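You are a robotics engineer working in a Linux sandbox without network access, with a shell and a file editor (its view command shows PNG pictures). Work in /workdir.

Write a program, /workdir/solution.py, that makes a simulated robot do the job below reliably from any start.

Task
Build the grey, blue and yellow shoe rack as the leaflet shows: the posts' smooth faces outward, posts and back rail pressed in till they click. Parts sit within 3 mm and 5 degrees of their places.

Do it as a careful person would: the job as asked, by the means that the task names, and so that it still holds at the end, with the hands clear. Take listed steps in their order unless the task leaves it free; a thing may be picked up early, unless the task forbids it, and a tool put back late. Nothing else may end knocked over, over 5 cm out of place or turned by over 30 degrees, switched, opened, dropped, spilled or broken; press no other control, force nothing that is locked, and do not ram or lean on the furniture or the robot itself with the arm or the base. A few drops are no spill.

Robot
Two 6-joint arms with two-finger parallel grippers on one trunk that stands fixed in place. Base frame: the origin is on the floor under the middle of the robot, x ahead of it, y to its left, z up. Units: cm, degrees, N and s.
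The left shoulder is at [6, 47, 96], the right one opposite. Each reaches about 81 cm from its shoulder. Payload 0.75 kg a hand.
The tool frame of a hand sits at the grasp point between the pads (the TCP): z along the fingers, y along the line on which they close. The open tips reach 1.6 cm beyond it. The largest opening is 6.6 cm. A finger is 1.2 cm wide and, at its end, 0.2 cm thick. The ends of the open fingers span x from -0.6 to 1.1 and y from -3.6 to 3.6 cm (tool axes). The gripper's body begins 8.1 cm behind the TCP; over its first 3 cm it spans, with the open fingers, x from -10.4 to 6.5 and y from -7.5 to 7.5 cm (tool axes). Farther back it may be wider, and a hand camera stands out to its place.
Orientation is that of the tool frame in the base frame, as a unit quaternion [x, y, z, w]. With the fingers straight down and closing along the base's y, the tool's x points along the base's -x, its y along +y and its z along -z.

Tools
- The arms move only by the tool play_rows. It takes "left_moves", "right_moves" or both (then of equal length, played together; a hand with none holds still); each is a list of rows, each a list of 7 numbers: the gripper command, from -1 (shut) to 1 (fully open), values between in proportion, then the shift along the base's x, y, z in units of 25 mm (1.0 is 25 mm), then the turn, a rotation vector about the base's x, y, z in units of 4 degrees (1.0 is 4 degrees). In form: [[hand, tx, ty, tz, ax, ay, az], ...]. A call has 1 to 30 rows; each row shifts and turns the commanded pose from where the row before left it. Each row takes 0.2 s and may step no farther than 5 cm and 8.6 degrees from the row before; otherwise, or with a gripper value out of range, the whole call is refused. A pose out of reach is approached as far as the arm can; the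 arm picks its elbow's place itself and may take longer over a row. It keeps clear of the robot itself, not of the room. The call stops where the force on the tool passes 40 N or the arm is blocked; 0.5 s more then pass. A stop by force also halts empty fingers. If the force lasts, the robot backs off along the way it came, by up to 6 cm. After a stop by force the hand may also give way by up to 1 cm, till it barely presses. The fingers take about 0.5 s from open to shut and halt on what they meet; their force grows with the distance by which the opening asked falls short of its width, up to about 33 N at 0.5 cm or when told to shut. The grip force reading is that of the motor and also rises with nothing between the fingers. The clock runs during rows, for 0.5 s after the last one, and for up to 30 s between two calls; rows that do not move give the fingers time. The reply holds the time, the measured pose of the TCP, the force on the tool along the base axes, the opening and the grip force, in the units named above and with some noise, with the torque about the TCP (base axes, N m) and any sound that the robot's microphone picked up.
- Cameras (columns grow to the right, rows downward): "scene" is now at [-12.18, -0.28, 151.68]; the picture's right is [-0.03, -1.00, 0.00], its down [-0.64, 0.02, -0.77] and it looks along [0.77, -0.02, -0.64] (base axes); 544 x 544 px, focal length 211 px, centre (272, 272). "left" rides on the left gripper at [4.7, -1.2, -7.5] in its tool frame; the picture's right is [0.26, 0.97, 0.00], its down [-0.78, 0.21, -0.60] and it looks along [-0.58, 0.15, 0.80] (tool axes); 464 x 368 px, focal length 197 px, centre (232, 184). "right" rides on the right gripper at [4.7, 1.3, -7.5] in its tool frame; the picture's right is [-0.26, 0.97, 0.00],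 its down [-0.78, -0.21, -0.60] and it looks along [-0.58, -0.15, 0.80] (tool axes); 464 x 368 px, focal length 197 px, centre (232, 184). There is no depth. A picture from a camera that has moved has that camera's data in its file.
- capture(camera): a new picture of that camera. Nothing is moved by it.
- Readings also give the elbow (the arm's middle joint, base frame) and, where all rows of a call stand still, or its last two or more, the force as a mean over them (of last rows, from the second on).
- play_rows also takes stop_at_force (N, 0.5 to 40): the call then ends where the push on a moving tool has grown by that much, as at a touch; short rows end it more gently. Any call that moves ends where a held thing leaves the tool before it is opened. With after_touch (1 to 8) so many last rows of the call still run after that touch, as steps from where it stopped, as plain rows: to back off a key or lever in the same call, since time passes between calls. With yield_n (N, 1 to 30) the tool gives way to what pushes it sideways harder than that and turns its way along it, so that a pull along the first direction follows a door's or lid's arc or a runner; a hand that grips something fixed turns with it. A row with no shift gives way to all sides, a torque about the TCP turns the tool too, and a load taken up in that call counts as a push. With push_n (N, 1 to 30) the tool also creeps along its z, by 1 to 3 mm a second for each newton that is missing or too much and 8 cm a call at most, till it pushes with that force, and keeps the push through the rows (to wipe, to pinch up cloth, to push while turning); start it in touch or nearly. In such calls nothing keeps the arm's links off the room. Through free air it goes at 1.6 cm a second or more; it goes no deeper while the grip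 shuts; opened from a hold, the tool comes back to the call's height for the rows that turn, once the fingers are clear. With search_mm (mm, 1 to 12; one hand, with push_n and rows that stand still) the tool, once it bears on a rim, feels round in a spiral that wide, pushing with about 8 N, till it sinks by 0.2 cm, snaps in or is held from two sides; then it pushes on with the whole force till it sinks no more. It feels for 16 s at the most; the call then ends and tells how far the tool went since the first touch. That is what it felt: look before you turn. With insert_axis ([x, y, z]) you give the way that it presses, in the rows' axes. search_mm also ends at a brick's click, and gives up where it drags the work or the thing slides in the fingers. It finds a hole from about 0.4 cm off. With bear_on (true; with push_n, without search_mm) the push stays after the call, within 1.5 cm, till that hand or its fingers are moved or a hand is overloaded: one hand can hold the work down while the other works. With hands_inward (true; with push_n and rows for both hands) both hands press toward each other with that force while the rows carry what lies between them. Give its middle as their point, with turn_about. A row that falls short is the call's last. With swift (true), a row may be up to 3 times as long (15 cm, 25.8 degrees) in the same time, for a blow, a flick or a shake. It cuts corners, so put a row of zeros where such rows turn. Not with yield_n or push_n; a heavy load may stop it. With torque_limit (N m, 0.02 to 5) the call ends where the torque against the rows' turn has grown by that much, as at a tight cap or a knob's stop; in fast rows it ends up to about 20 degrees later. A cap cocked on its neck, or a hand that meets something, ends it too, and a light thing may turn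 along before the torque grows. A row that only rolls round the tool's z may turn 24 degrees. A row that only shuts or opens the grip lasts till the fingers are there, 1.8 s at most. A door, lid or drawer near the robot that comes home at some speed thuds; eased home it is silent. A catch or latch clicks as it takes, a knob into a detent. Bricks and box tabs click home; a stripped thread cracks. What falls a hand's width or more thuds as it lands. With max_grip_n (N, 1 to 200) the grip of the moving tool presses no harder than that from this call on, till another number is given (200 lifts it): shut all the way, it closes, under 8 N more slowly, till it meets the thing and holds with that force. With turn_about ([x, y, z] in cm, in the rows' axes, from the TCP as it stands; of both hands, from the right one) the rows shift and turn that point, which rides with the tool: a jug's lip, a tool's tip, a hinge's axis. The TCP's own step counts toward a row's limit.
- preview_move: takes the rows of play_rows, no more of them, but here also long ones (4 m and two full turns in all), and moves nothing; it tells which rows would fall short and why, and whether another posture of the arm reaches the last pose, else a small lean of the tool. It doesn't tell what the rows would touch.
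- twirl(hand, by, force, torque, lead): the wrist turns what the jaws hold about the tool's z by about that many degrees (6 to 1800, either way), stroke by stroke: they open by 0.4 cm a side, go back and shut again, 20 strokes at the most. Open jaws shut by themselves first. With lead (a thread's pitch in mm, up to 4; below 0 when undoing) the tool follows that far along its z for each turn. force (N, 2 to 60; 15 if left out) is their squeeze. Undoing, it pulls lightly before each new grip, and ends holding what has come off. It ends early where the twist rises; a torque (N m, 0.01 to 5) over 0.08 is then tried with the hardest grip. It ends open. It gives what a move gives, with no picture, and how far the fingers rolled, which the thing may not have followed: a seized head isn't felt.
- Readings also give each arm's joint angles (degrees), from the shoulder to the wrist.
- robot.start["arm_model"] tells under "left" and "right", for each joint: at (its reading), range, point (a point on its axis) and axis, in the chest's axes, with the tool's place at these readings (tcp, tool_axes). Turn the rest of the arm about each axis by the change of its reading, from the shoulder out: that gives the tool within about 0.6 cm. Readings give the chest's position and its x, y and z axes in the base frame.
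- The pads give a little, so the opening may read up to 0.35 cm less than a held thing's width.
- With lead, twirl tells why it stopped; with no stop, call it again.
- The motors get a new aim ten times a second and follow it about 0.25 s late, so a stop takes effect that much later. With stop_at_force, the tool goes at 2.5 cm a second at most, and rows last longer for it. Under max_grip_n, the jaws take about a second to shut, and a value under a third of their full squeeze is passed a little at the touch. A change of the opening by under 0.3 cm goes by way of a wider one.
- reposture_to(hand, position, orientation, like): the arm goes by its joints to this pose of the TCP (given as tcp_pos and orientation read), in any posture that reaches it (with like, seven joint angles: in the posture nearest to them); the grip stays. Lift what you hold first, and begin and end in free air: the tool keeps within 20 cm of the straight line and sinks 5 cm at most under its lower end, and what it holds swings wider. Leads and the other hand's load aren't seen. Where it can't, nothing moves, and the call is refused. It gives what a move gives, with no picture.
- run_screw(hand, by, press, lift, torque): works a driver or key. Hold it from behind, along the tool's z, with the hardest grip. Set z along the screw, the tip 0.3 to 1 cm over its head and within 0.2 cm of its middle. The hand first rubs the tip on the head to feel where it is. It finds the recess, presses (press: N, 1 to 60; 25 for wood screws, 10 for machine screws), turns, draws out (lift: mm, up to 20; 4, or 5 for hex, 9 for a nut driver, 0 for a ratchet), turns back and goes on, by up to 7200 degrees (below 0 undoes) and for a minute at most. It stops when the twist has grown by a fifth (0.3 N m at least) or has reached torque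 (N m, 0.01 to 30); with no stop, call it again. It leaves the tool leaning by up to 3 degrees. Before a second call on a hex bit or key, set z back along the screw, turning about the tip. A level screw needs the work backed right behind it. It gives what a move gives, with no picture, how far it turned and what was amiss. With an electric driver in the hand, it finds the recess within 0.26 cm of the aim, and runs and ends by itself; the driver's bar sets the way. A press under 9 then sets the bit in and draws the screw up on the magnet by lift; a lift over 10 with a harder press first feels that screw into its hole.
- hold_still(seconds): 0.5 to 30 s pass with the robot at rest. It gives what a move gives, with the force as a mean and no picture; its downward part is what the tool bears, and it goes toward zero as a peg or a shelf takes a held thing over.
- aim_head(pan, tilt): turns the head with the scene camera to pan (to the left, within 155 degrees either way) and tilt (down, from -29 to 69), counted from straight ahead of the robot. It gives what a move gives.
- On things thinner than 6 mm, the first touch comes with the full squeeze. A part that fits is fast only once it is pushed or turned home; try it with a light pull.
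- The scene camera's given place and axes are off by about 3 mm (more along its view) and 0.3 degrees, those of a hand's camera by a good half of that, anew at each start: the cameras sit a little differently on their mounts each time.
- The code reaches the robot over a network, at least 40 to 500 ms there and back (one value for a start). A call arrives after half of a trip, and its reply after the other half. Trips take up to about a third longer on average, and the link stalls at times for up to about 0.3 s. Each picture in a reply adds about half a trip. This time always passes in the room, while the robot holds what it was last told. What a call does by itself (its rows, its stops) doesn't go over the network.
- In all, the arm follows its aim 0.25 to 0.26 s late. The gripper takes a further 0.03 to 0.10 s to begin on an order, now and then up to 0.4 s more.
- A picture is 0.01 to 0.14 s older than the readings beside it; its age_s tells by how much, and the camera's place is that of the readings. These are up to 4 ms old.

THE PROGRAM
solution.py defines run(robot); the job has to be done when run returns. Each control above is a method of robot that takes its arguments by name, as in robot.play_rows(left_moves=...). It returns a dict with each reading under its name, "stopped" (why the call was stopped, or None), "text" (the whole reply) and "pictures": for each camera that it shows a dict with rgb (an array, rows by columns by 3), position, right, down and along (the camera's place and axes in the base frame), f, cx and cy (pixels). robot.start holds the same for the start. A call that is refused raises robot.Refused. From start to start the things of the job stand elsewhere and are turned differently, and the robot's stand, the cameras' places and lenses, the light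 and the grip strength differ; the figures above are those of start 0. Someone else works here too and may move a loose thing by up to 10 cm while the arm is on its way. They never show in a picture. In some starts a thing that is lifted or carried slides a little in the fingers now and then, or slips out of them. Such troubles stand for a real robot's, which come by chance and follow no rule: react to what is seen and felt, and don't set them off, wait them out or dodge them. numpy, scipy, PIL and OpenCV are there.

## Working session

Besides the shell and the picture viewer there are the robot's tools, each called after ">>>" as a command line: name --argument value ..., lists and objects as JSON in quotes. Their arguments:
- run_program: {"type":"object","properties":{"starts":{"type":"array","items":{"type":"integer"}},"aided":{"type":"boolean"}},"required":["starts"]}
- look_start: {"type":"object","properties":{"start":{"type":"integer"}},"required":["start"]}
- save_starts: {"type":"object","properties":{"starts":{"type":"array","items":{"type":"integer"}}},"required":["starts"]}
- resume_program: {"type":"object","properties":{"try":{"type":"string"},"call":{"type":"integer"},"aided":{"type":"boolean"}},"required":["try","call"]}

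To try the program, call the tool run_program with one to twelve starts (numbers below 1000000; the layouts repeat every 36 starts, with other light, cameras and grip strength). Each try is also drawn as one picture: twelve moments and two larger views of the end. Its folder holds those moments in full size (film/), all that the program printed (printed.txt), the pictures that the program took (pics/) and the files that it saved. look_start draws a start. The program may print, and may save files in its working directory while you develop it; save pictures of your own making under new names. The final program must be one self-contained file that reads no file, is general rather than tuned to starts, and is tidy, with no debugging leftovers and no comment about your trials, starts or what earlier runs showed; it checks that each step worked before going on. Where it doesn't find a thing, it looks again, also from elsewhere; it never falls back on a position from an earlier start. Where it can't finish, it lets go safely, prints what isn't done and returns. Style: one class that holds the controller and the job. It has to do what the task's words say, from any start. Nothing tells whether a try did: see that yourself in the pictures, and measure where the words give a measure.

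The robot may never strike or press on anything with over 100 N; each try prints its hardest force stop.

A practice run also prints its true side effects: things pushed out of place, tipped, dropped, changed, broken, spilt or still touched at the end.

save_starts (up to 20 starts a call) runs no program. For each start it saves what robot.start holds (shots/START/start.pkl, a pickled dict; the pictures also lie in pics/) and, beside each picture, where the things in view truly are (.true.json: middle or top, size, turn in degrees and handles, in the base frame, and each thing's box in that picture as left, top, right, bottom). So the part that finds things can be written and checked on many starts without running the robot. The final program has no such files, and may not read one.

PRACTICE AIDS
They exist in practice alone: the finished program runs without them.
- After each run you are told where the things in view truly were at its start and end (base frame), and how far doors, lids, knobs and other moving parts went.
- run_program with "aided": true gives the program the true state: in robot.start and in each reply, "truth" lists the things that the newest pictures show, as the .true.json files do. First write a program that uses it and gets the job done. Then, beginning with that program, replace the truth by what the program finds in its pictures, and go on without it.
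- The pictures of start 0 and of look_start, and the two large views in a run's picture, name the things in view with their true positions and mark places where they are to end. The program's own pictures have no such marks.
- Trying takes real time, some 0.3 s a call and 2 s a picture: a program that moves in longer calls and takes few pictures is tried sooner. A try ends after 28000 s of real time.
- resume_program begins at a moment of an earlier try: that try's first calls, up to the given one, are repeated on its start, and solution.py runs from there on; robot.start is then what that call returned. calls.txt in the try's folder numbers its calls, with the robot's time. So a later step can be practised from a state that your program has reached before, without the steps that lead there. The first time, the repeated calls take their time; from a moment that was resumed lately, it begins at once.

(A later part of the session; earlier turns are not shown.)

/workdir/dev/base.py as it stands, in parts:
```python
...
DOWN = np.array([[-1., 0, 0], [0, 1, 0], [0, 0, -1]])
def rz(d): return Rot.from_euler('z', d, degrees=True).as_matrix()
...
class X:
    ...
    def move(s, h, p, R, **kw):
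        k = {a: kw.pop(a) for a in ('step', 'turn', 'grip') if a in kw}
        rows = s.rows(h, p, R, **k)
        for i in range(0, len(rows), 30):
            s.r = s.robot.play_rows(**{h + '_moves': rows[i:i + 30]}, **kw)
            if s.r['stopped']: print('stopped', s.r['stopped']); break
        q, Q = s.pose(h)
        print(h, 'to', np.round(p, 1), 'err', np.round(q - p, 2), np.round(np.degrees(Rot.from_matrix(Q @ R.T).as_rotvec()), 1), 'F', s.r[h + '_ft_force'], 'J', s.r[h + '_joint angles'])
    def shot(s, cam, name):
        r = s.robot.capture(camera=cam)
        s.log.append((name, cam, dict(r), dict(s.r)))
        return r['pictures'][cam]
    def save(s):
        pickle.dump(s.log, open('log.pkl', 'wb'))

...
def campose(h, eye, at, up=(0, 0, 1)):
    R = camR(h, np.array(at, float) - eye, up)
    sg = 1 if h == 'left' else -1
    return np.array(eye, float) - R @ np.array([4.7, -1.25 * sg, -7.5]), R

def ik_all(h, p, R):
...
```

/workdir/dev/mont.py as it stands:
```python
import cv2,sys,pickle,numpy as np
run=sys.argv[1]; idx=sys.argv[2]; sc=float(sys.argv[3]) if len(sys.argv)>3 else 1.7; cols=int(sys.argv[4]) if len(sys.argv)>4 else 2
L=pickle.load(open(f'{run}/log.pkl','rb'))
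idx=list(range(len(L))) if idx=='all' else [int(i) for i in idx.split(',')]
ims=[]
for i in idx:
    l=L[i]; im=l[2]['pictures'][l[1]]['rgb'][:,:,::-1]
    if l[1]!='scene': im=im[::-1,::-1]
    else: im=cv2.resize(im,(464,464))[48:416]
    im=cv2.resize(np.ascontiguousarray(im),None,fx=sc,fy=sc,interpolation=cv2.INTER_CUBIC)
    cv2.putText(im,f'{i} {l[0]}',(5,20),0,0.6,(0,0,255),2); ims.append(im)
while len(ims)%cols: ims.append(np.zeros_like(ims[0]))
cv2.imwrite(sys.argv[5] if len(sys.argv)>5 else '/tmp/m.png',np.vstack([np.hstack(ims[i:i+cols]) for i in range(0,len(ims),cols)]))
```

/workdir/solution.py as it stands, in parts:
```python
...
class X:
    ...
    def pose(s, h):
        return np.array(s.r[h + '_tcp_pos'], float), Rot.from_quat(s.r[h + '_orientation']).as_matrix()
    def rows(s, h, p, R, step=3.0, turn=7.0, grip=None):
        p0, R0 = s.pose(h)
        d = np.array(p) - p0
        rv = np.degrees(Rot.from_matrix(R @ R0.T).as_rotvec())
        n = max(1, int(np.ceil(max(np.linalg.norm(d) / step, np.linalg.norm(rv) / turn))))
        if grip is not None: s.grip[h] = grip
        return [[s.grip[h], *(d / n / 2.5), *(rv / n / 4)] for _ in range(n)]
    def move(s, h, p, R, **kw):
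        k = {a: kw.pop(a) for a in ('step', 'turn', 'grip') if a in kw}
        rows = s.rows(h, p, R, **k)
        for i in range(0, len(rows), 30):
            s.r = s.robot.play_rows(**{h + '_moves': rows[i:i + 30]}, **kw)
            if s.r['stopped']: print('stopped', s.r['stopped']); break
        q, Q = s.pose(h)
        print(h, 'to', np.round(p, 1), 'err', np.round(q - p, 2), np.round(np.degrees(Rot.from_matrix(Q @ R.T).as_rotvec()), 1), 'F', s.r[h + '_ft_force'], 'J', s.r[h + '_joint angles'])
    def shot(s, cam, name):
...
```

View /tmp/m.png

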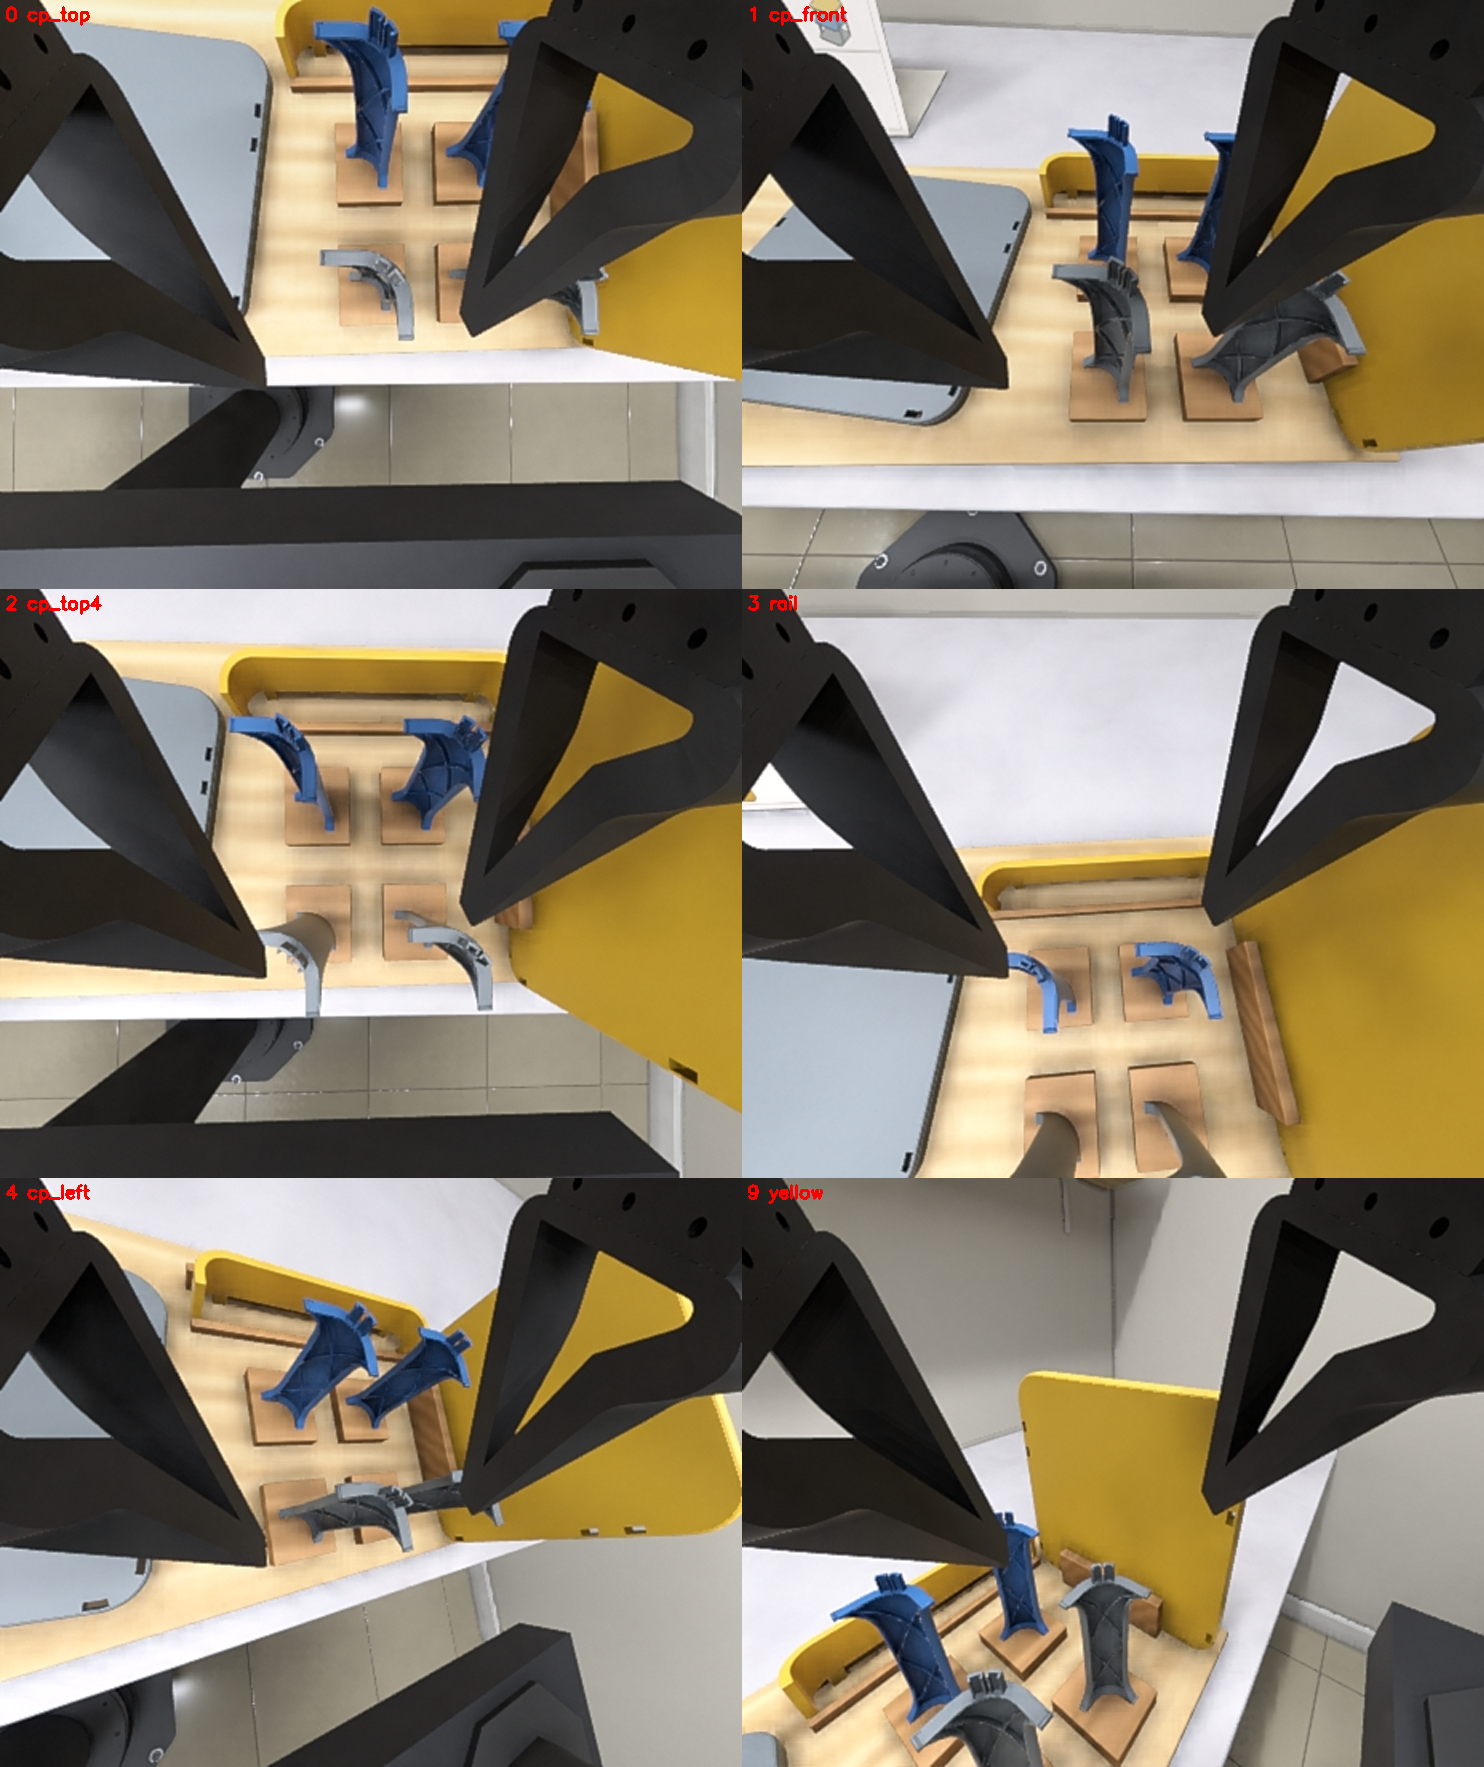

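View /tmp/m2.png

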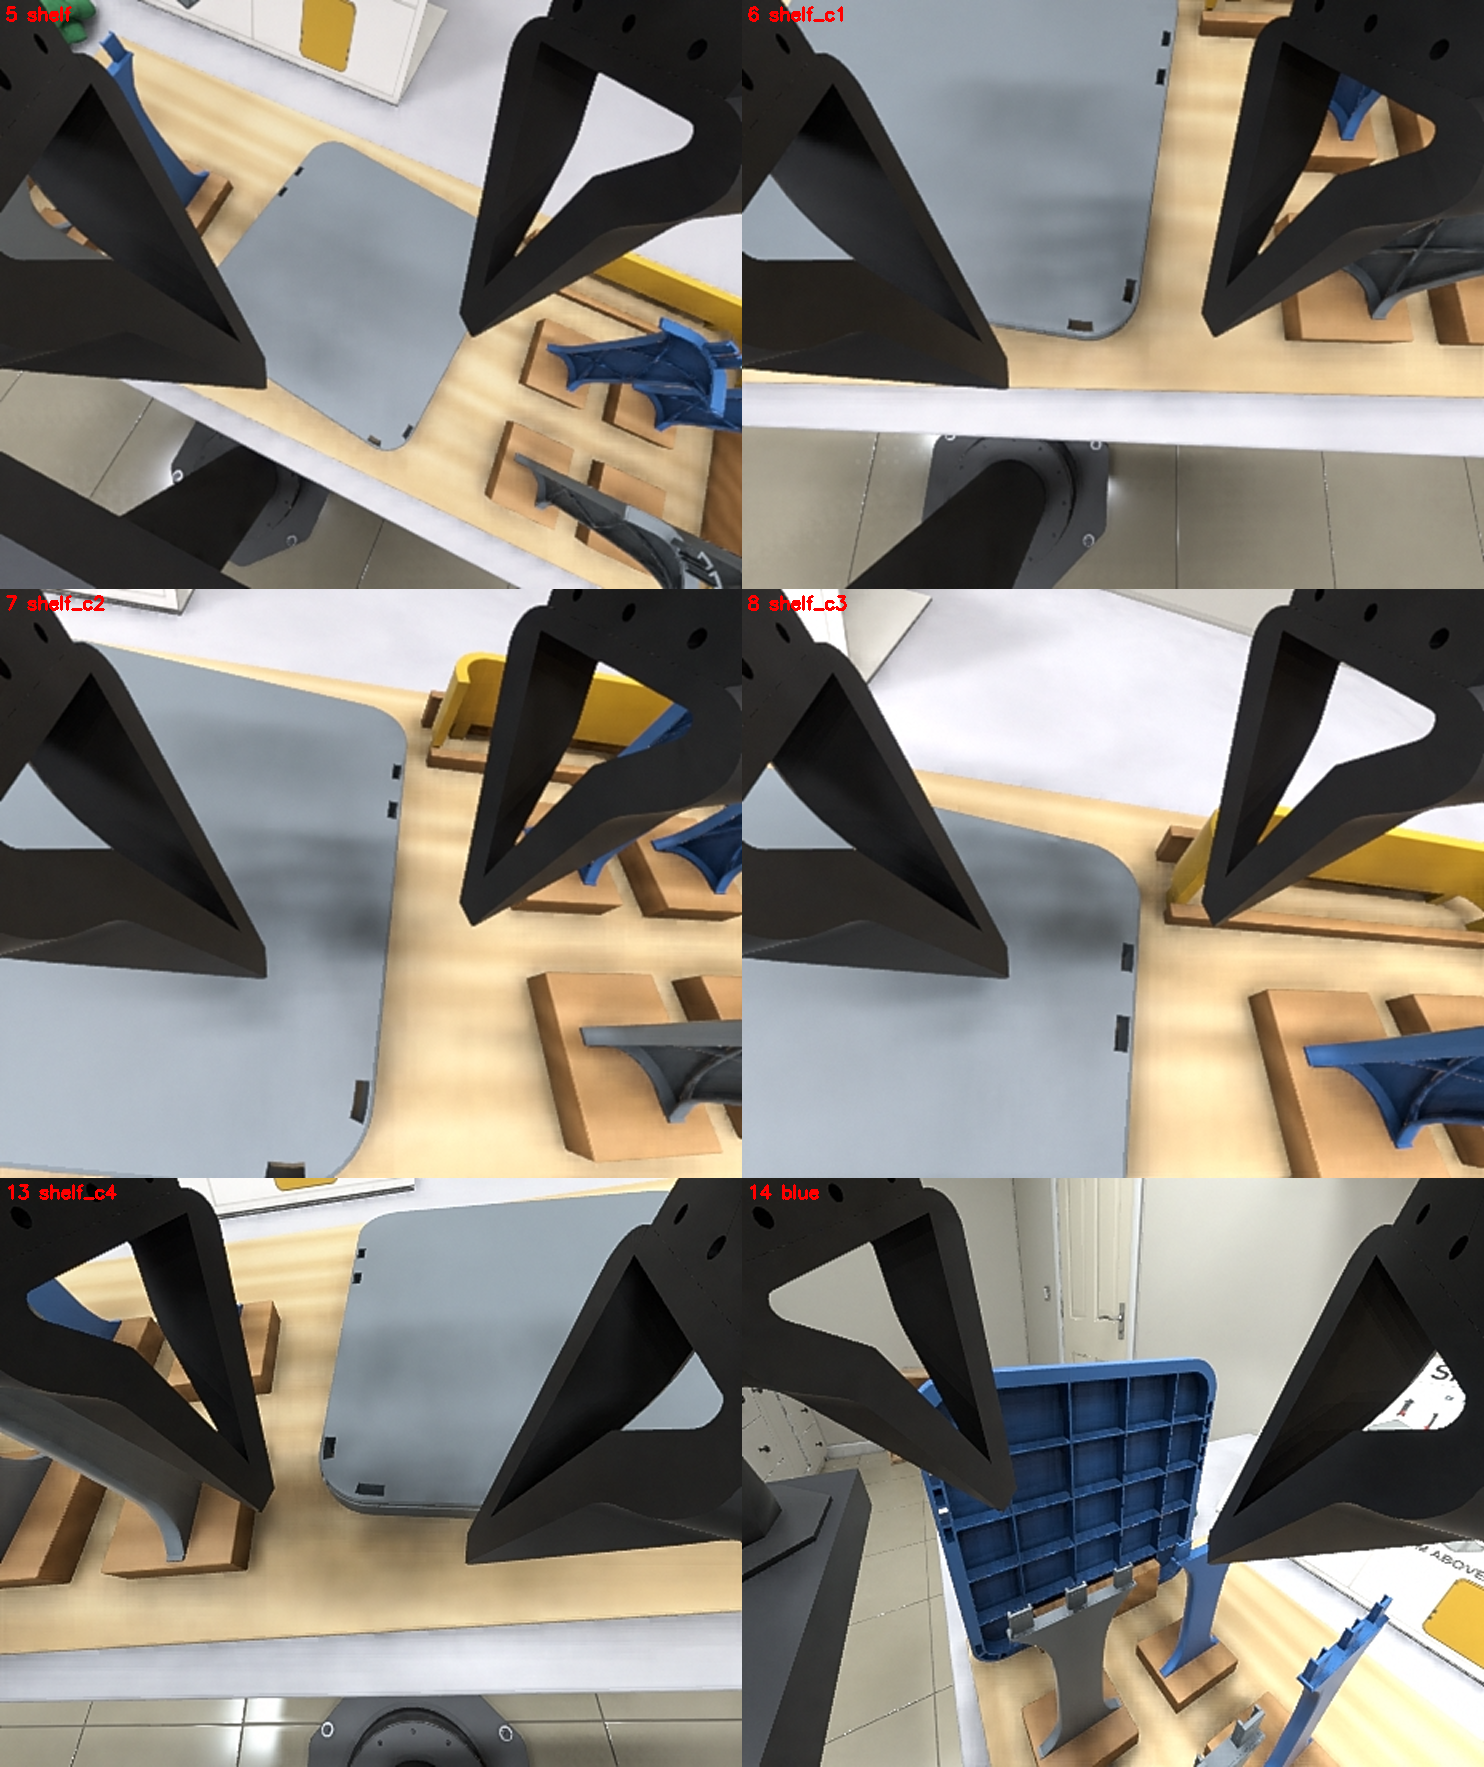

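```bash
cd /workdir; cat >> dev/base.py <<'EOF'

def view(x, h, eye, at, up, name, fine=False):
    p, R = campose(h, eye, at, up)
    if not ik_all(h, p, R): print('no ik', name); return
    x.move(h, p, R); x.shot(h, name)
def grip(x, h, g, n=4, **kw):
    x.grip[h] = g
    x.r = x.robot.play_rows(**{h + '_moves': [[g, 0, 0, 0, 0, 0, 0]] * n}, **kw)
    print('grip', h, x.r[h + '_width'], x.r[h + '_gripper_force'])
EOF
cat > dev/e3.py <<'EOF'
def run(robot):
    x = X(robot)
    x.move('right', [30, -25, 112], DOWN)
    x.move('left', [34.1, 9.6, 98], DOWN, grip=0.0)
    x.shot('left', 'above')
    x.move('left', [34.1, 9.6, 88], DOWN); x.move('left', [34.1, 9.6, 88], DOWN)
    x.shot('left', 'at')
    grip(x, 'left', -1)
    x.shot('left', 'held')
    x.move('left', [34.1, 9.6, 94], DOWN, step=1)
    x.shot('left', 'lifted')
    x.move('left', [34, 9.6, 108], DOWN)
    x.move('left', [34, -2, 112], DOWN)
    x.shot('left', 'up')
    c = np.array([34, -2, 105.])
    for yaw in (0, 45, 90, 180):
        x.move('left', [34, -2, 112], rz(yaw - 30) @ DOWN)
        d = rz(-30) @ np.array([0, 1, 0.])
        view(x, 'right', c - 15 * d, c, (0, 0, 1), 'sp%d' % yaw)
        view(x, 'right', c - 11.5 * d - [0, 0, 5], c - [0, 0, 5], (0, 0, 1), 'sp%d_low' % yaw)
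        print([t for t in x.log[-1][2]['truth'] if t['name'] == 'grey side post'])
        view(x, 'right', c - 18 * d, c, (0, 0, 1), 'sp%d_far' % yaw)
    x.shot('scene', 'scene')
    view(x, 'right', c - 30 * d + [0,0,14], c + [0,0,14], (0, 0, 1), 'gripper')
    x.move('left', [34, -2, 112], rz(60) @ DOWN)
    x.shot('right', 'gripper2')
    x.save()
EOF
cat dev/base.py dev/e3.py > solution.py
```

```text
(no output)
```

>>> run_program --starts '[3]' --aided true

```text
start 3: the program ran to its end; ended at 37 s after 46 calls; force stops 0; side effects: gr post0 right is still touched; picture: runs/007_start3/film.png
truly, at the start (base frame, cm): grey rack shelf middle [45.0, -10.0, 75.7], turned 84.0 degrees; grey corner post middle [34.1, -32.2, 83.1], turned -89.0 degrees; grey corner post middle [34.3, -41.2, 83.1], turned -89.0 degrees; grey side post middle [34.1, 9.6, 83.1], turned -89.0 degrees; grey side post middle [33.9, 18.6, 83.1], turned -89.0 degrees; blue rack shelf middle [40.2, 28.9, 88.0], turned 1.0 degrees; blue corner post middle [45.1, -32.0, 83.1], turned -89.0 degrees; blue corner post middle [45.3, -41.0, 83.1], turned -89.0 degrees; blue side post middle [45.1, 9.9, 83.1], turned -89.0 degrees; blue side post middle [44.9, 18.9, 83.1], turned -89.0 degrees; yellow rack shelf middle [42.1, -52.1, 88.0], turned 1.0 degrees; yellow back rail middle [55.9, -37.8, 77.9], turned -89.0 degrees; rack parts board middle [45.1, -11.5, 76.9], turned -89.0 degrees; green football shirt middle [39.6, 44.7, 77.0], its own corners (two of the hem, then the upper outer ends) [[36.1, 45.8, 74.1], [37.1, 51.6, 74.2], [35.2, 47.9, 76.3], [43.1, 44.7, 74.1]], the middle of its top edge [43.0, 51.1, 74.2], 21% lying open
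truly, at the end (base frame, cm): grey rack shelf middle [45.0, -10.0, 75.7], turned 84.0 degrees; grey corner post middle [34.1, -32.2, 83.1], turned -89.0 degrees; grey corner post middle [34.3, -41.2, 83.1], turned -89.0 degrees; grey side post middle [34.5, 5.1, 105.4], turned -82.0 degrees; grey side post middle [33.9, 18.6, 83.1], turned -89.0 degrees; blue rack shelf middle [40.2, 28.9, 88.0], turned 1.0 degrees; blue corner post middle [45.1, -32.0, 83.1], turned -89.0 degrees; blue corner post middle [45.3, -41.0, 83.1], turned -89.0 degrees; blue side post middle [45.1, 9.9, 83.1], turned -89.0 degrees; blue side post middle [44.9, 18.9, 83.1], turned -89.0 degrees; yellow rack shelf middle [42.1, -52.1, 88.0], turned 1.0 degrees; yellow back rail middle [55.9, -37.8, 77.9], turned -89.0 degrees; rack parts board middle [45.1, -11.5, 76.9], turned -89.0 degrees
 0.   0.2 -0.2] F [-4.0, -5.4, -1.5] J [57.0, -7.2, 0.0, 116.7, 7.0, 17.6, -23.2]
right to [32.7 -4.3 99.4] err [-0.03 -0.12  0.03] [-0.2 -0.   0.4] F [-4.3, -5.2, 0.1] J [57.0, 3.7, 0.0, 114.3, 14.8, 9.2, -31.7]
[{'name': 'grey side post', 'centre': [34.7, 5.3, 105.4], 'size': [0.8, 7.7, 15.9], 'yaw': -91.0, 'tilt': 2, 'foot_top_z': [97.4, 113.5]}, {'name': 'grey side post', 'centre': [33.9, 18.6, 83.1], 'size': [0.8, 7.7, 15.9], 'yaw': -89.0, 'tilt': 0, 'foot_top_z': [75.1, 91.0]}]
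right to [ 29.5  -9.9 104.4] err [0.08 0.64 0.13] [ 0.1 -0.5  1. ] F [2.9, 5.4, 0.0] J [56.7, -10.7, 0.0, 120.6, 10.0, 17.0, -27.3]
left to [ 34  -2 112] err [ 0.55  7.47 -1.88] [ -0.4  -0.9 -59.2] F [-2.4, 5.0, -1.0] J [55.5, 42.7, 0.0, 14.8, 0.0, 121.4, 56.3]
right to [ 31.   -7.3 104.4] err [-0.13 -0.48 -0.09] [-0.  -0.  -0.1] F [-2.4, -5.4, -2.0] J [56.7, -7.0, 0.0, 116.9, 7.8, 17.1, -24.4]
right to [32.7 -4.3 99.4] err [ 0.32 -0.26  0.01] [-0.   0.4 -1. ] F [-5.1, -4.3, 1.2] J [56.8, 3.9, 0.0, 114.2, 10.3, 9.2, -26.2]
[{'name': 'grey side post', 'centre': [34.7, 5.3, 105.5], 'size': [0.8, 7.7, 15.9], 'yaw': -90.0, 'tilt': 2, 'foot_top_z': [97.5, 113.6]}, {'name': 'grey side post', 'centre': [33.9, 18.6, 83.1], 'size': [0.8, 7.7, 15.9], 'yaw': -89.0, 'tilt': 0, 'foot_top_z': [75.1, 91.0]}]
right to [ 29.5  -9.9 104.4] err [ 0.28  0.75 -0.15] [ 0.5 -0.4  0.1] F [4.4, 4.6, 0.7] J [56.9, -10.3, 0.0, 120.8, 7.9, 16.0, -24.5]
left to [ 34  -2 112] err [ 0.4   7.26 -2.1 ] [   0.7   -1.  -142.3] F [-2.0, 5.3, -2.6] J [55.9, 42.7, 0.0, 15.4, -0.4, 121.1, 63.3]
right to [ 31.   -7.3 104.4] err [-0.38 -0.43  0.11] [0.  0.  0.2] F [-3.2, -5.3, -2.3] J [56.9, -7.2, 0.0, 116.8, 7.6, 17.6, -24.2]
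right to [32.7 -4.3 99.4] err [ 0.16 -0.11  0.02] [-0.   0.4 -0.1] F [-3.7, -4.7, 0.5] J [56.9, 3.9, 0.0, 114.1, 13.8, 9.4, -30.1]
[{'name': 'grey side post', 'centre': [34.5, 5.2, 105.4], 'size': [0.8, 7.7, 15.9], 'yaw': -83.0, 'tilt': 2, 'foot_top_z': [97.3, 113.5]}, {'name': 'grey side post', 'centre': [33.9, 18.6, 83.1], 'size': [0.8, 7.7, 15.9], 'yaw': -89.0, 'tilt': 0, 'foot_top_z': [75.1, 91.0]}]
right to [ 29.5  -9.9 104.4] err [0.29 0.7  0.2 ] [-0.1 -0.4  0.1] F [4.0, 4.7, 0.1] J [57.0, -10.5, 0.0, 120.1, 6.5, 17.2, -23.2]
right to [ 23.5 -20.3 118.4] err [-0.32  0.02 -0.11] [-0.2  0.3  0.2] F [-1.9, 1.7, -3.9] J [54.6, -37.1, 0.0, 114.0, 5.5, 50.5, -21.7]
left to [ 34  -2 112] err [ 0.33  7.23 -2.05] [ -0.1  -1.  -51.4] F [-1.0, 3.1, -1.1] J [56.0, 42.7, 0.0, 15.2, -0.4, 121.1, 64.3]
```

```bash
cd /workdir; head -14 runs/007_start3/printed.txt | cut -c1-200; python3 dev/mont.py runs/007_start3 1,2,3,5,6,18 1.6 2 /tmp/m.png
```

```text
right to [ 30 -25 112] err [ 0.24  0.38 -0.17] [ 0.   0.3 -0.1] F [4.5, 4.8, 3.8] J [42.6, -4.5, 0.0, 84.1, 0.2, 100.7, 42.7]
left to [34.1  9.6 98. ] err [-0.17 -0.22 -0.47] [ 0.5  0.5 -0.3] F [6.7, -10.3, 1.7] J [53.4, 23.2, 0.0, 73.9, 0.1, 83.5, 53.1]
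left to [34.1  9.6 88. ] err [-0.02  0.07  1.18] [-1.  -0.9 -0.1] F [0.6, -0.7, 2.1] J [53.1, 25.8, 0.0, 86.2, -0.1, 66.6, 53.0]
left to [34.1  9.6 88. ] err [-0.19  0.31 -0.41] [0.5 0.2 0. ] F [-4.6, 6.5, 0.9] J [53.0, 27.6, 0.0, 86.5, 0.0, 66.3, 53.0]
grip left 0.69 21.7
left to [34.1  9.6 94. ] err [-0.13  0.24 -1.34] [1.6 1.1 0.2] F [-0.1, 0.2, -4.7] J [53.0, 25.4, 0.0, 79.9, 0.1, 76.7, 53.1]
left to [ 34.    9.6 108. ] err [ 0.36 -0.19  1.31] [-0.9 -0.8 -0.1] F [-7.8, 9.5, -6.8] J [53.0, 24.6, 0.0, 49.0, 0.0, 105.2, 52.8]
left to [ 34  -2 112] err [ 0.54  7.53 -1.88] [-0.8 -0.6 -0.3] F [-4.6, 7.8, -3.5] J [55.5, 41.5, 0.0, 17.3, 0.0, 120.3, 55.1]
left to [ 34  -2 112] err [ 0.56  7.51 -1.83] [-1.  -0.5 29.7] F [-3.8, 5.8, -2.8] J [55.5, 42.2, 0.0, 15.8, 0.0, 121.0, 55.1]
right to [ 31.   -7.3 104.4] err [-0.49 -0.27  0.42] [0.3 0.8 1.2] F [-1.4, 1.2, 3.8] J [56.3, -7.2, 0.0, 116.1, 13.1, 18.6, -29.7]
right to [32.7 -4.3 99.4] err [ 0.39 -0.67 -0.71] [-0.6  0.2 -0.3] F [-3.6, -4.5, -0.9] J [56.3, 4.1, 0.0, 115.2, 15.6, 8.6, -32.5]
[{'name': 'grey side post', 'centre': [34.7, 5.3, 105.4], 'size': [0.8, 7.7, 15.9], 'yaw': -91.0, 'tilt': 2, 'foot_top_z': [97.3, 113.4]}, {'name': 'grey side post', 'centre': [33.9, 18.6, 83.1], 'siz
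right to [ 29.5  -9.9 104.4] err [ 0.19  0.71 -0.01] [ 0.3  0.1 -0.3] F [2.9, 5.7, 0.2] J [57.0, -10.4, 0.0, 120.4, 6.9, 16.9, -23.0]
left to [ 34  -2 112] err [ 0.55  7.48 -2.02] [ -0.6  -0.7 -15.3] F [-2.8, 4.4, -3.0] J [55.5, 42.4, 0.0, 15.8, 0.0, 121.0, 55.1]
```

View /tmp/m.png

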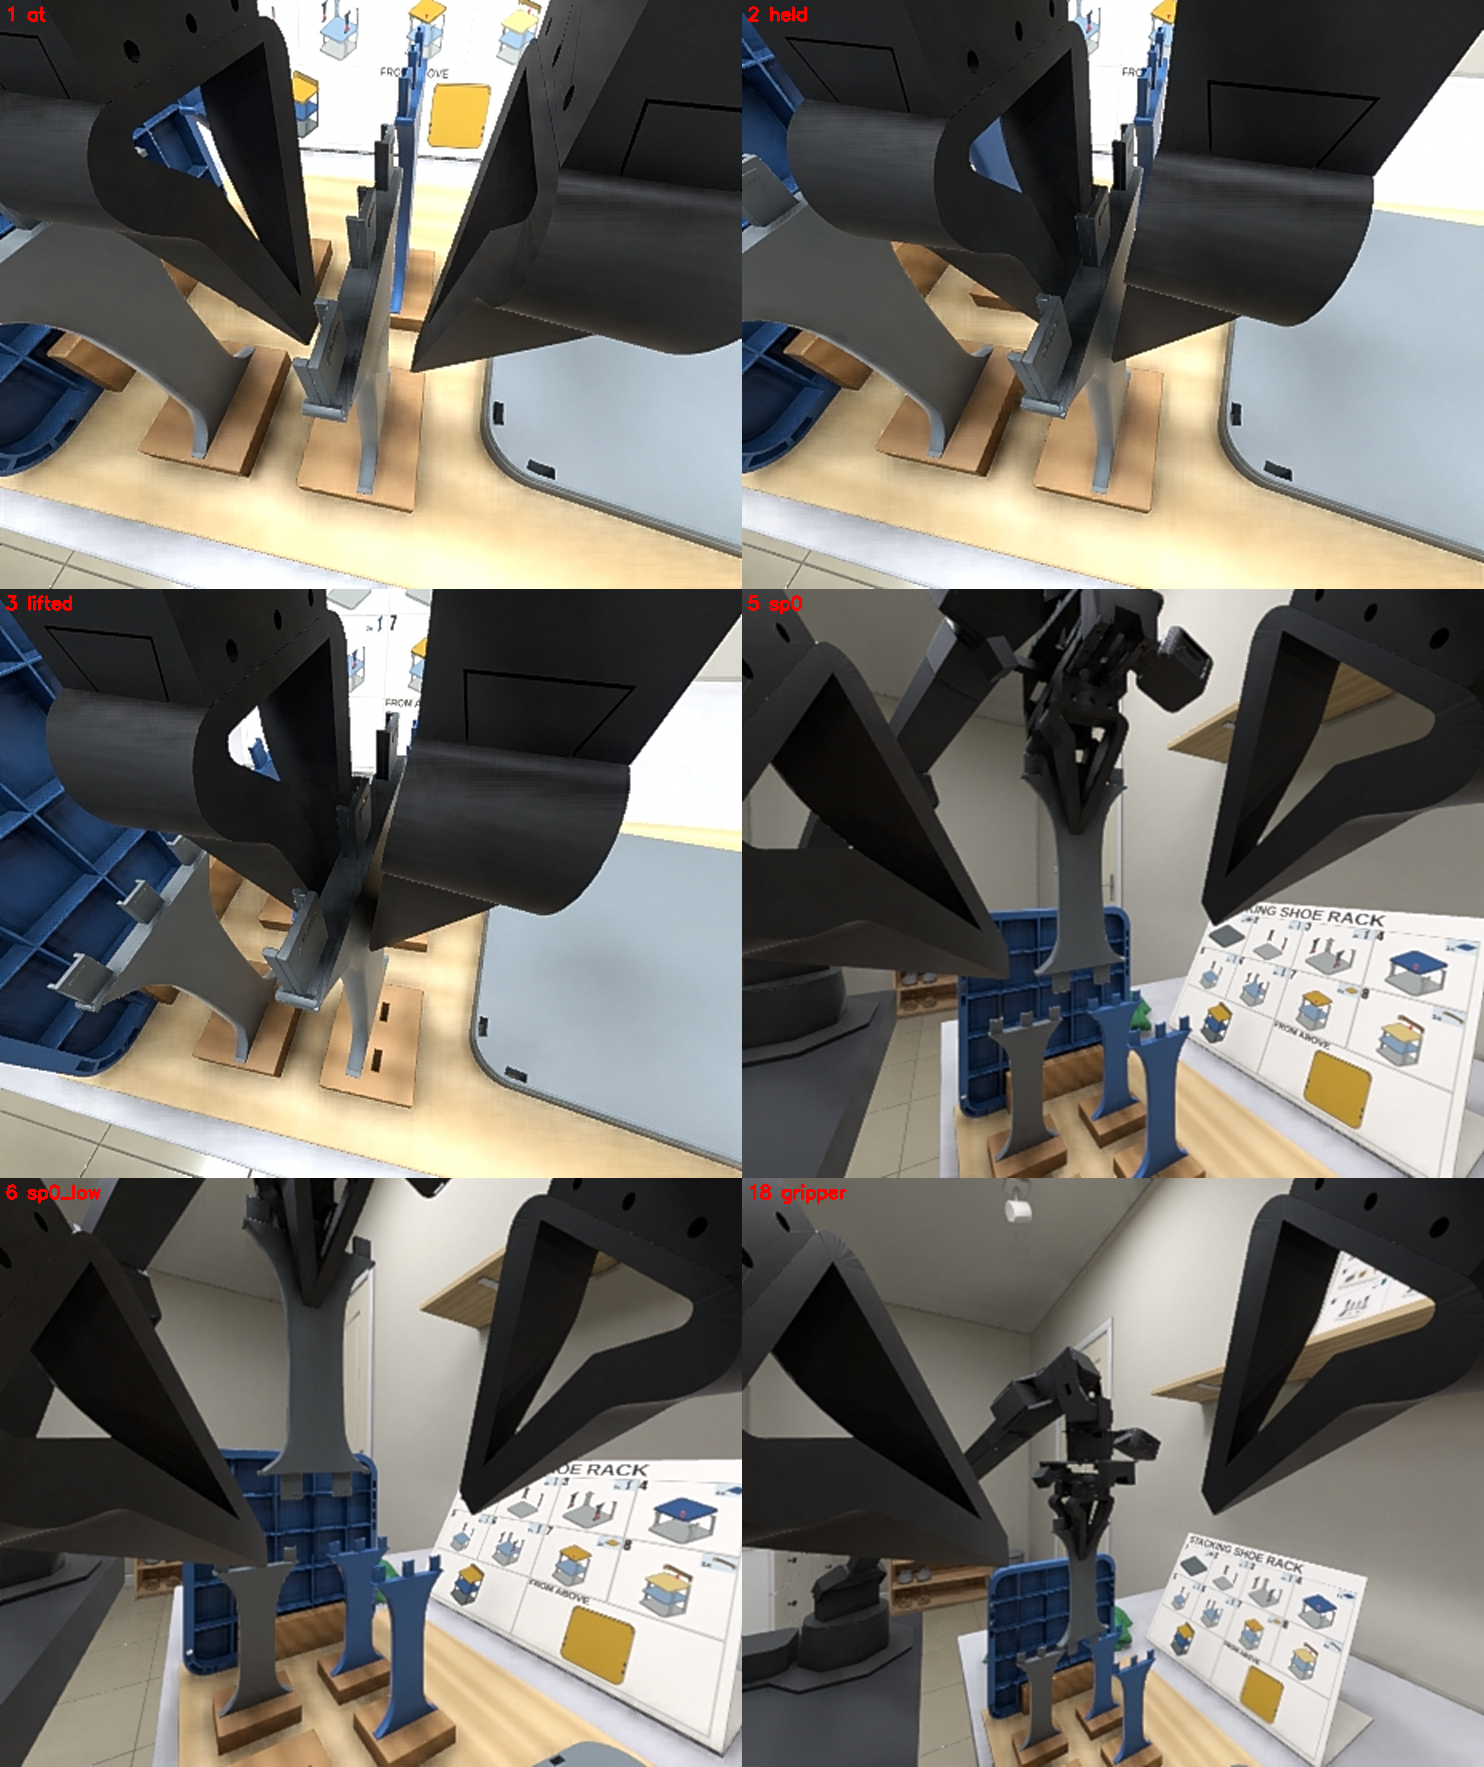

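```bash
cd /workdir; cat > dev/base.py <<'EOF'
import numpy as np, time, os, pickle, json
import cv2
from scipy.spatial.transform import Rotation as Rot
np.set_printoptions(precision=2, suppress=True, linewidth=170)
DOWN = np.array([[-1., 0, 0], [0, 1, 0], [0, 0, -1]])
def rz(d): return Rot.from_euler('z', d, degrees=True).as_matrix()
def ry(d): return Rot.from_euler('y', d, degrees=True).as_matrix()
def rx(d): return Rot.from_euler('x', d, degrees=True).as_matrix()
def rvec(R): return np.degrees(Rot.from_matrix(R).as_rotvec())
def rmat(v): return Rot.from_rotvec(np.radians(v)).as_matrix()

def fk(h, q):
    sg = -1 if h == 'left' else 1
    A = rz(sg * q[0]) @ ry(q[1]); B = A @ ry(q[2]); R = B @ rz(sg * q[3]) @ ry(q[4]) @ rz(sg * q[5])
    return np.array([6., -47. * sg, 96.]) + A @ [5.95, 0, 30] + 30 * B[:, 2] + 19.98 * R[:, 2], R

def ik_all(h, p, R, m=0):
    sg = -1 if h == 'left' else 1
    w = np.array(p, float) - 19.98 * R[:, 2] - np.array([6., -47. * sg, 96.])
    L1, L2, off = np.hypot(5.95, 30), 30., np.arctan2(5.95, 30)
    d = np.linalg.norm(w)
    c = (d * d - L1 * L1 - L2 * L2) / (2 * L1 * L2)
    if abs(c) > 0.99: return []
    e = np.arccos(c)
    q0 = np.arctan2(w[1], w[0])
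    q1 = np.arctan2(np.hypot(w[0], w[1]), w[2]) - np.arctan2(L2 * np.sin(e), L1 + L2 * c) - off
    q3 = e + off
    M = (rz(np.degrees(q0)) @ ry(np.degrees(q1 + q3))).T @ R
    q5 = np.arccos(np.clip(M[2, 2], -1, 1)); q4 = np.arctan2(M[1, 2], M[0, 2]); q6 = np.arctan2(M[2, 1], -M[2, 0])
    out = []
    for a, b, c_ in ((q4, q5, q6), (q4 + np.pi, -q5, q6 + np.pi)):
        q = np.degrees([sg * q0, q1, q3, sg * a, b, sg * c_]); q = (q + 180) % 360 - 180
        if abs(q[0]) < 175 - m and -104 + m < q[1] < 70 - m and q[2] < 178 - m and abs(q[3]) < 175 - m and -105 + m < q[4] < 126 - m and abs(q[5]) < 175 - m: out.append(q)
    return out

class X:
    def __init__(s, robot):
        s.robot = robot
        s.r = robot.start
        s.cmd = {h: s.pose(h) for h in ('left', 'right')}
        s.g = {h: 1.0 if s.r[h + '_width'] > 6 else -1.0 for h in ('left', 'right')}
        s.log = []; s.calls = [({}, {k: v for k, v in s.r.items() if k != 'pictures'})]
    def pose(s, h):
        return np.array(s.r[h + '_tcp_pos'], float), Rot.from_quat(s.r[h + '_orientation']).as_matrix()
    def q(s, h): return np.delete(np.array(s.r[h + '_joint angles']), 2)
    def play(s, h, rows, **kw):
        for i in range(0, len(rows), 30):
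            a = {h + '_moves': [list(map(float, r)) for r in rows[i:i + 30]], **kw}
            s.r = s.robot.play_rows(**a); s.calls.append((a, s.r))
            if s.r['stopped']: print('stopped', s.r['stopped']); break
            if 'sound' in s.r['text'] or 'click' in s.r['text']: print([l for l in s.r['text'].split('\n') if 'sound' in l or 'click' in l])
    def path(s, h, poses, **kw):
        p0, R0 = s.cmd[h]; rows = []
        for p, R in poses:
            rows.append([s.g[h], *((p - p0) / 2.5), *(rvec(R @ R0.T) / 4)]); p0, R0 = p, R
        s.cmd[h] = (p0, R0)
        s.play(h, rows, **kw)
    def report(s, h, p, R):
        q, Q = s.pose(h)
        print(h, 'to', np.round(p, 1), 'err', q - p, rvec(Q @ R.T).round(1), 'F', s.r[h + '_ft_force'], 'J', s.q(h))
    def move(s, h, p, R, step=3.0, turn=7.0, grip=None, **kw):
        p = np.array(p, float); p0, R0 = s.cmd[h]
        if not ik_all(h, p, R): print('NO IK', h, p); return False
        if grip is not None: s.g[h] = grip
        rv = rvec(R @ R0.T)
        n = max(1, int(np.ceil(max(np.linalg.norm(p - p0) / step, np.linalg.norm(rv) / turn))))
        s.path(h, [(p0 + (p - p0) * t, rmat(rv * t) @ R0) for t in np.arange(1, n + 1) / n], **kw)
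        s.report(h, p, R); return True
    def jmove(s, h, p, R, grip=None):
        p = np.array(p, float); sol = ik_all(h, p, R)
        if not sol: print('NO IK', h, p); return False
        if grip is not None: s.g[h] = grip
        q0 = min(ik_all(h, *s.cmd[h]), key=lambda q: np.abs(q - s.q(h)).sum()); q1 = min(sol, key=lambda q: np.abs(q - q0).sum())
        n = max(1, int(np.abs(q1 - q0).max() / 7))
        while True:
            P = [fk(h, q0 + (q1 - q0) * t) for t in np.arange(n + 1) / n]
            if all(np.linalg.norm(a[0] - b[0]) < 3.5 and np.linalg.norm(rvec(a[1] @ b[1].T)) < 8 for a, b in zip(P, P[1:])): break
            n += 1
        s.path(h, P[1:]); s.report(h, p, R); return True
    def shot(s, cam, name):
        r = s.robot.capture(camera=cam)
        s.log.append((name, cam, dict(r), dict(s.r)))
        return r['pictures'][cam]
    def truth(s, name):
        return [(t['centre'], t.get('yaw'), t.get('tilt')) for t in s.log[-1][2].get('truth', []) if t['name'] == name]
    def grip(x, h, g, n=4, **kw):
        x.g[h] = g
        x.play(h, [[g, 0, 0, 0, 0, 0, 0]] * n, **kw)
        print('grip', h, x.r[h + '_width'], x.r[h + '_gripper_force'])
    def view(x, h, eye, at, up, name, j=False):
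        p, R = campose(h, eye, at, up)
        if (x.jmove if j else x.move)(h, p, R): x.shot(h, name)
    def save(s):
        pickle.dump(s.log, open('log.pkl', 'wb')); pickle.dump(s.calls, open('calls.pkl', 'wb'))

def camR(h, along, up=(0, 0, 1)):
    sg = 1 if h == 'left' else -1
    a = np.array([-0.58, 0.15 * sg, 0.80]); a /= np.linalg.norm(a)
    d = np.array([-0.78, 0.21 * sg, -0.60]); d -= a * (d @ a); d /= np.linalg.norm(d)
    A = np.array(along, float); A /= np.linalg.norm(A)
    D = np.array(up, float); D = D - A * (D @ A); D /= np.linalg.norm(D)
    return np.column_stack([A, D, np.cross(A, D)]) @ np.column_stack([a, d, np.cross(a, d)]).T

def campose(h, eye, at, up=(0, 0, 1)):
    R = camR(h, np.array(at, float) - eye, up)
    sg = 1 if h == 'left' else -1
    return np.array(eye, float) - R @ np.array([4.7, -1.25 * sg, -7.5]), R
EOF
cat > dev/e3.py <<'EOF'
def run(robot):
    x = X(robot)
    x.move('right', [30, -25, 112], DOWN)
    x.move('left', [34.1, 9.6, 98], DOWN, grip=0.0)
    x.move('left', [34.1, 9.6, 89], DOWN)
    x.grip('left', -1)
    x.move('left', [34.1, 9.6, 94], DOWN, step=1)
    x.move('left', [34, 9.6, 108], DOWN)
    T = np.array([26, 6, 108.]); c = T - [0, 0, 6]
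    d = rz(-10) @ np.array([0, 1, 0.])
    for yaw in (0, 45, 90, 135, 180):
        x.move('left', T, rz(yaw - 10) @ DOWN)
        x.view('right', c - 15 * d, c, (0, 0, 1), 'sp%d' % yaw)
        x.view('right', c - 11.5 * d - [0, 0, 6], c - [0, 0, 6], (0, 0, 1), 'sp%d_low' % yaw)
        x.view('right', c - 18 * d, c, (0, 0, 1), 'sp%d_far' % yaw)
    # put back
    x.move('right', [30, -25, 112], DOWN)
    x.move('left', [34, 9.6, 108], DOWN)
    x.move('left', [34.1, 9.6, 92], DOWN)
    # corner post with right hand
    R = rz(45) @ DOWN
    x.move('left', [26, 20, 112], DOWN)
    x.move('right', [34.9, -33.0, 98], R, grip=0.0)
    x.shot('right', 'above')
    x.move('right', [34.9, -33.0, 89.5], R)
    x.shot('right', 'at')
    x.grip('right', -1)
    x.shot('right', 'held')
    x.move('right', [34.9, -33.0, 94], R, step=1)
    x.move('right', [34.9, -33.0, 108], R)
    x.shot('right', 'up')
    x.save()
EOF
cat > dev/e4.py <<'EOF'
def run(robot):
    x = X(robot)
    R = rz(45) @ DOWN
    x.move('left', [26, 20, 112], DOWN)
    x.move('right', [34.9, -33.0, 100], R, grip=0.0)
    x.shot('right', 'above')
    x.move('right', [34.9, -33.0, 89.0], R)
    x.shot('right', 'at')
    x.grip('right', -1)
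    x.shot('right', 'held')
    x.move('right', [34.9, -33.0, 94], R, step=1)
    x.move('right', [34.9, -33.0, 108], R)
    x.shot('right', 'up')
    T = np.array([26, -6, 108.]); c = T - [0, 0, 6]
    d = rz(10) @ np.array([0, -1, 0.])
    for yaw in (0, -45, -90, -135, -180):
        x.move('right', T, rz(yaw + 100) @ DOWN)
        x.view('left', c - 15 * d, c, (0, 0, 1), 'cp%d' % yaw)
        x.view('left', c - 12 * d - [0, 0, 6], c - [0, 0, 6], (0, 0, 1), 'cp%d_low' % yaw)
        x.view('left', c - 18 * d, c, (0, 0, 1), 'cp%d_far' % yaw)
    # bottom view
    x.view('left', c - 24 * d + [0,0,6], c + [0,0,6], (0, 0, 1), 'x')
    x.move('right', [26, -6, 108], rz(-20) @ DOWN)
    Rb = rz(10) @ rx(90) @ rz(-10) @ rz(-20) @ DOWN
    x.move('right', [26, -12, 106], Rb)
    e = np.array([26, -12, 106.]) - 14.5 * d
    x.view('left', e - 12 * d, e, (0, 0, 1), 'bottom')
    x.view('left', e - 11 * d + [0, 0, 4], e, (0, 0, 1), 'bottom2')
    x.save()
EOF
cat dev/base.py dev/e3.py > solution.py
```

```text
(no output)
```

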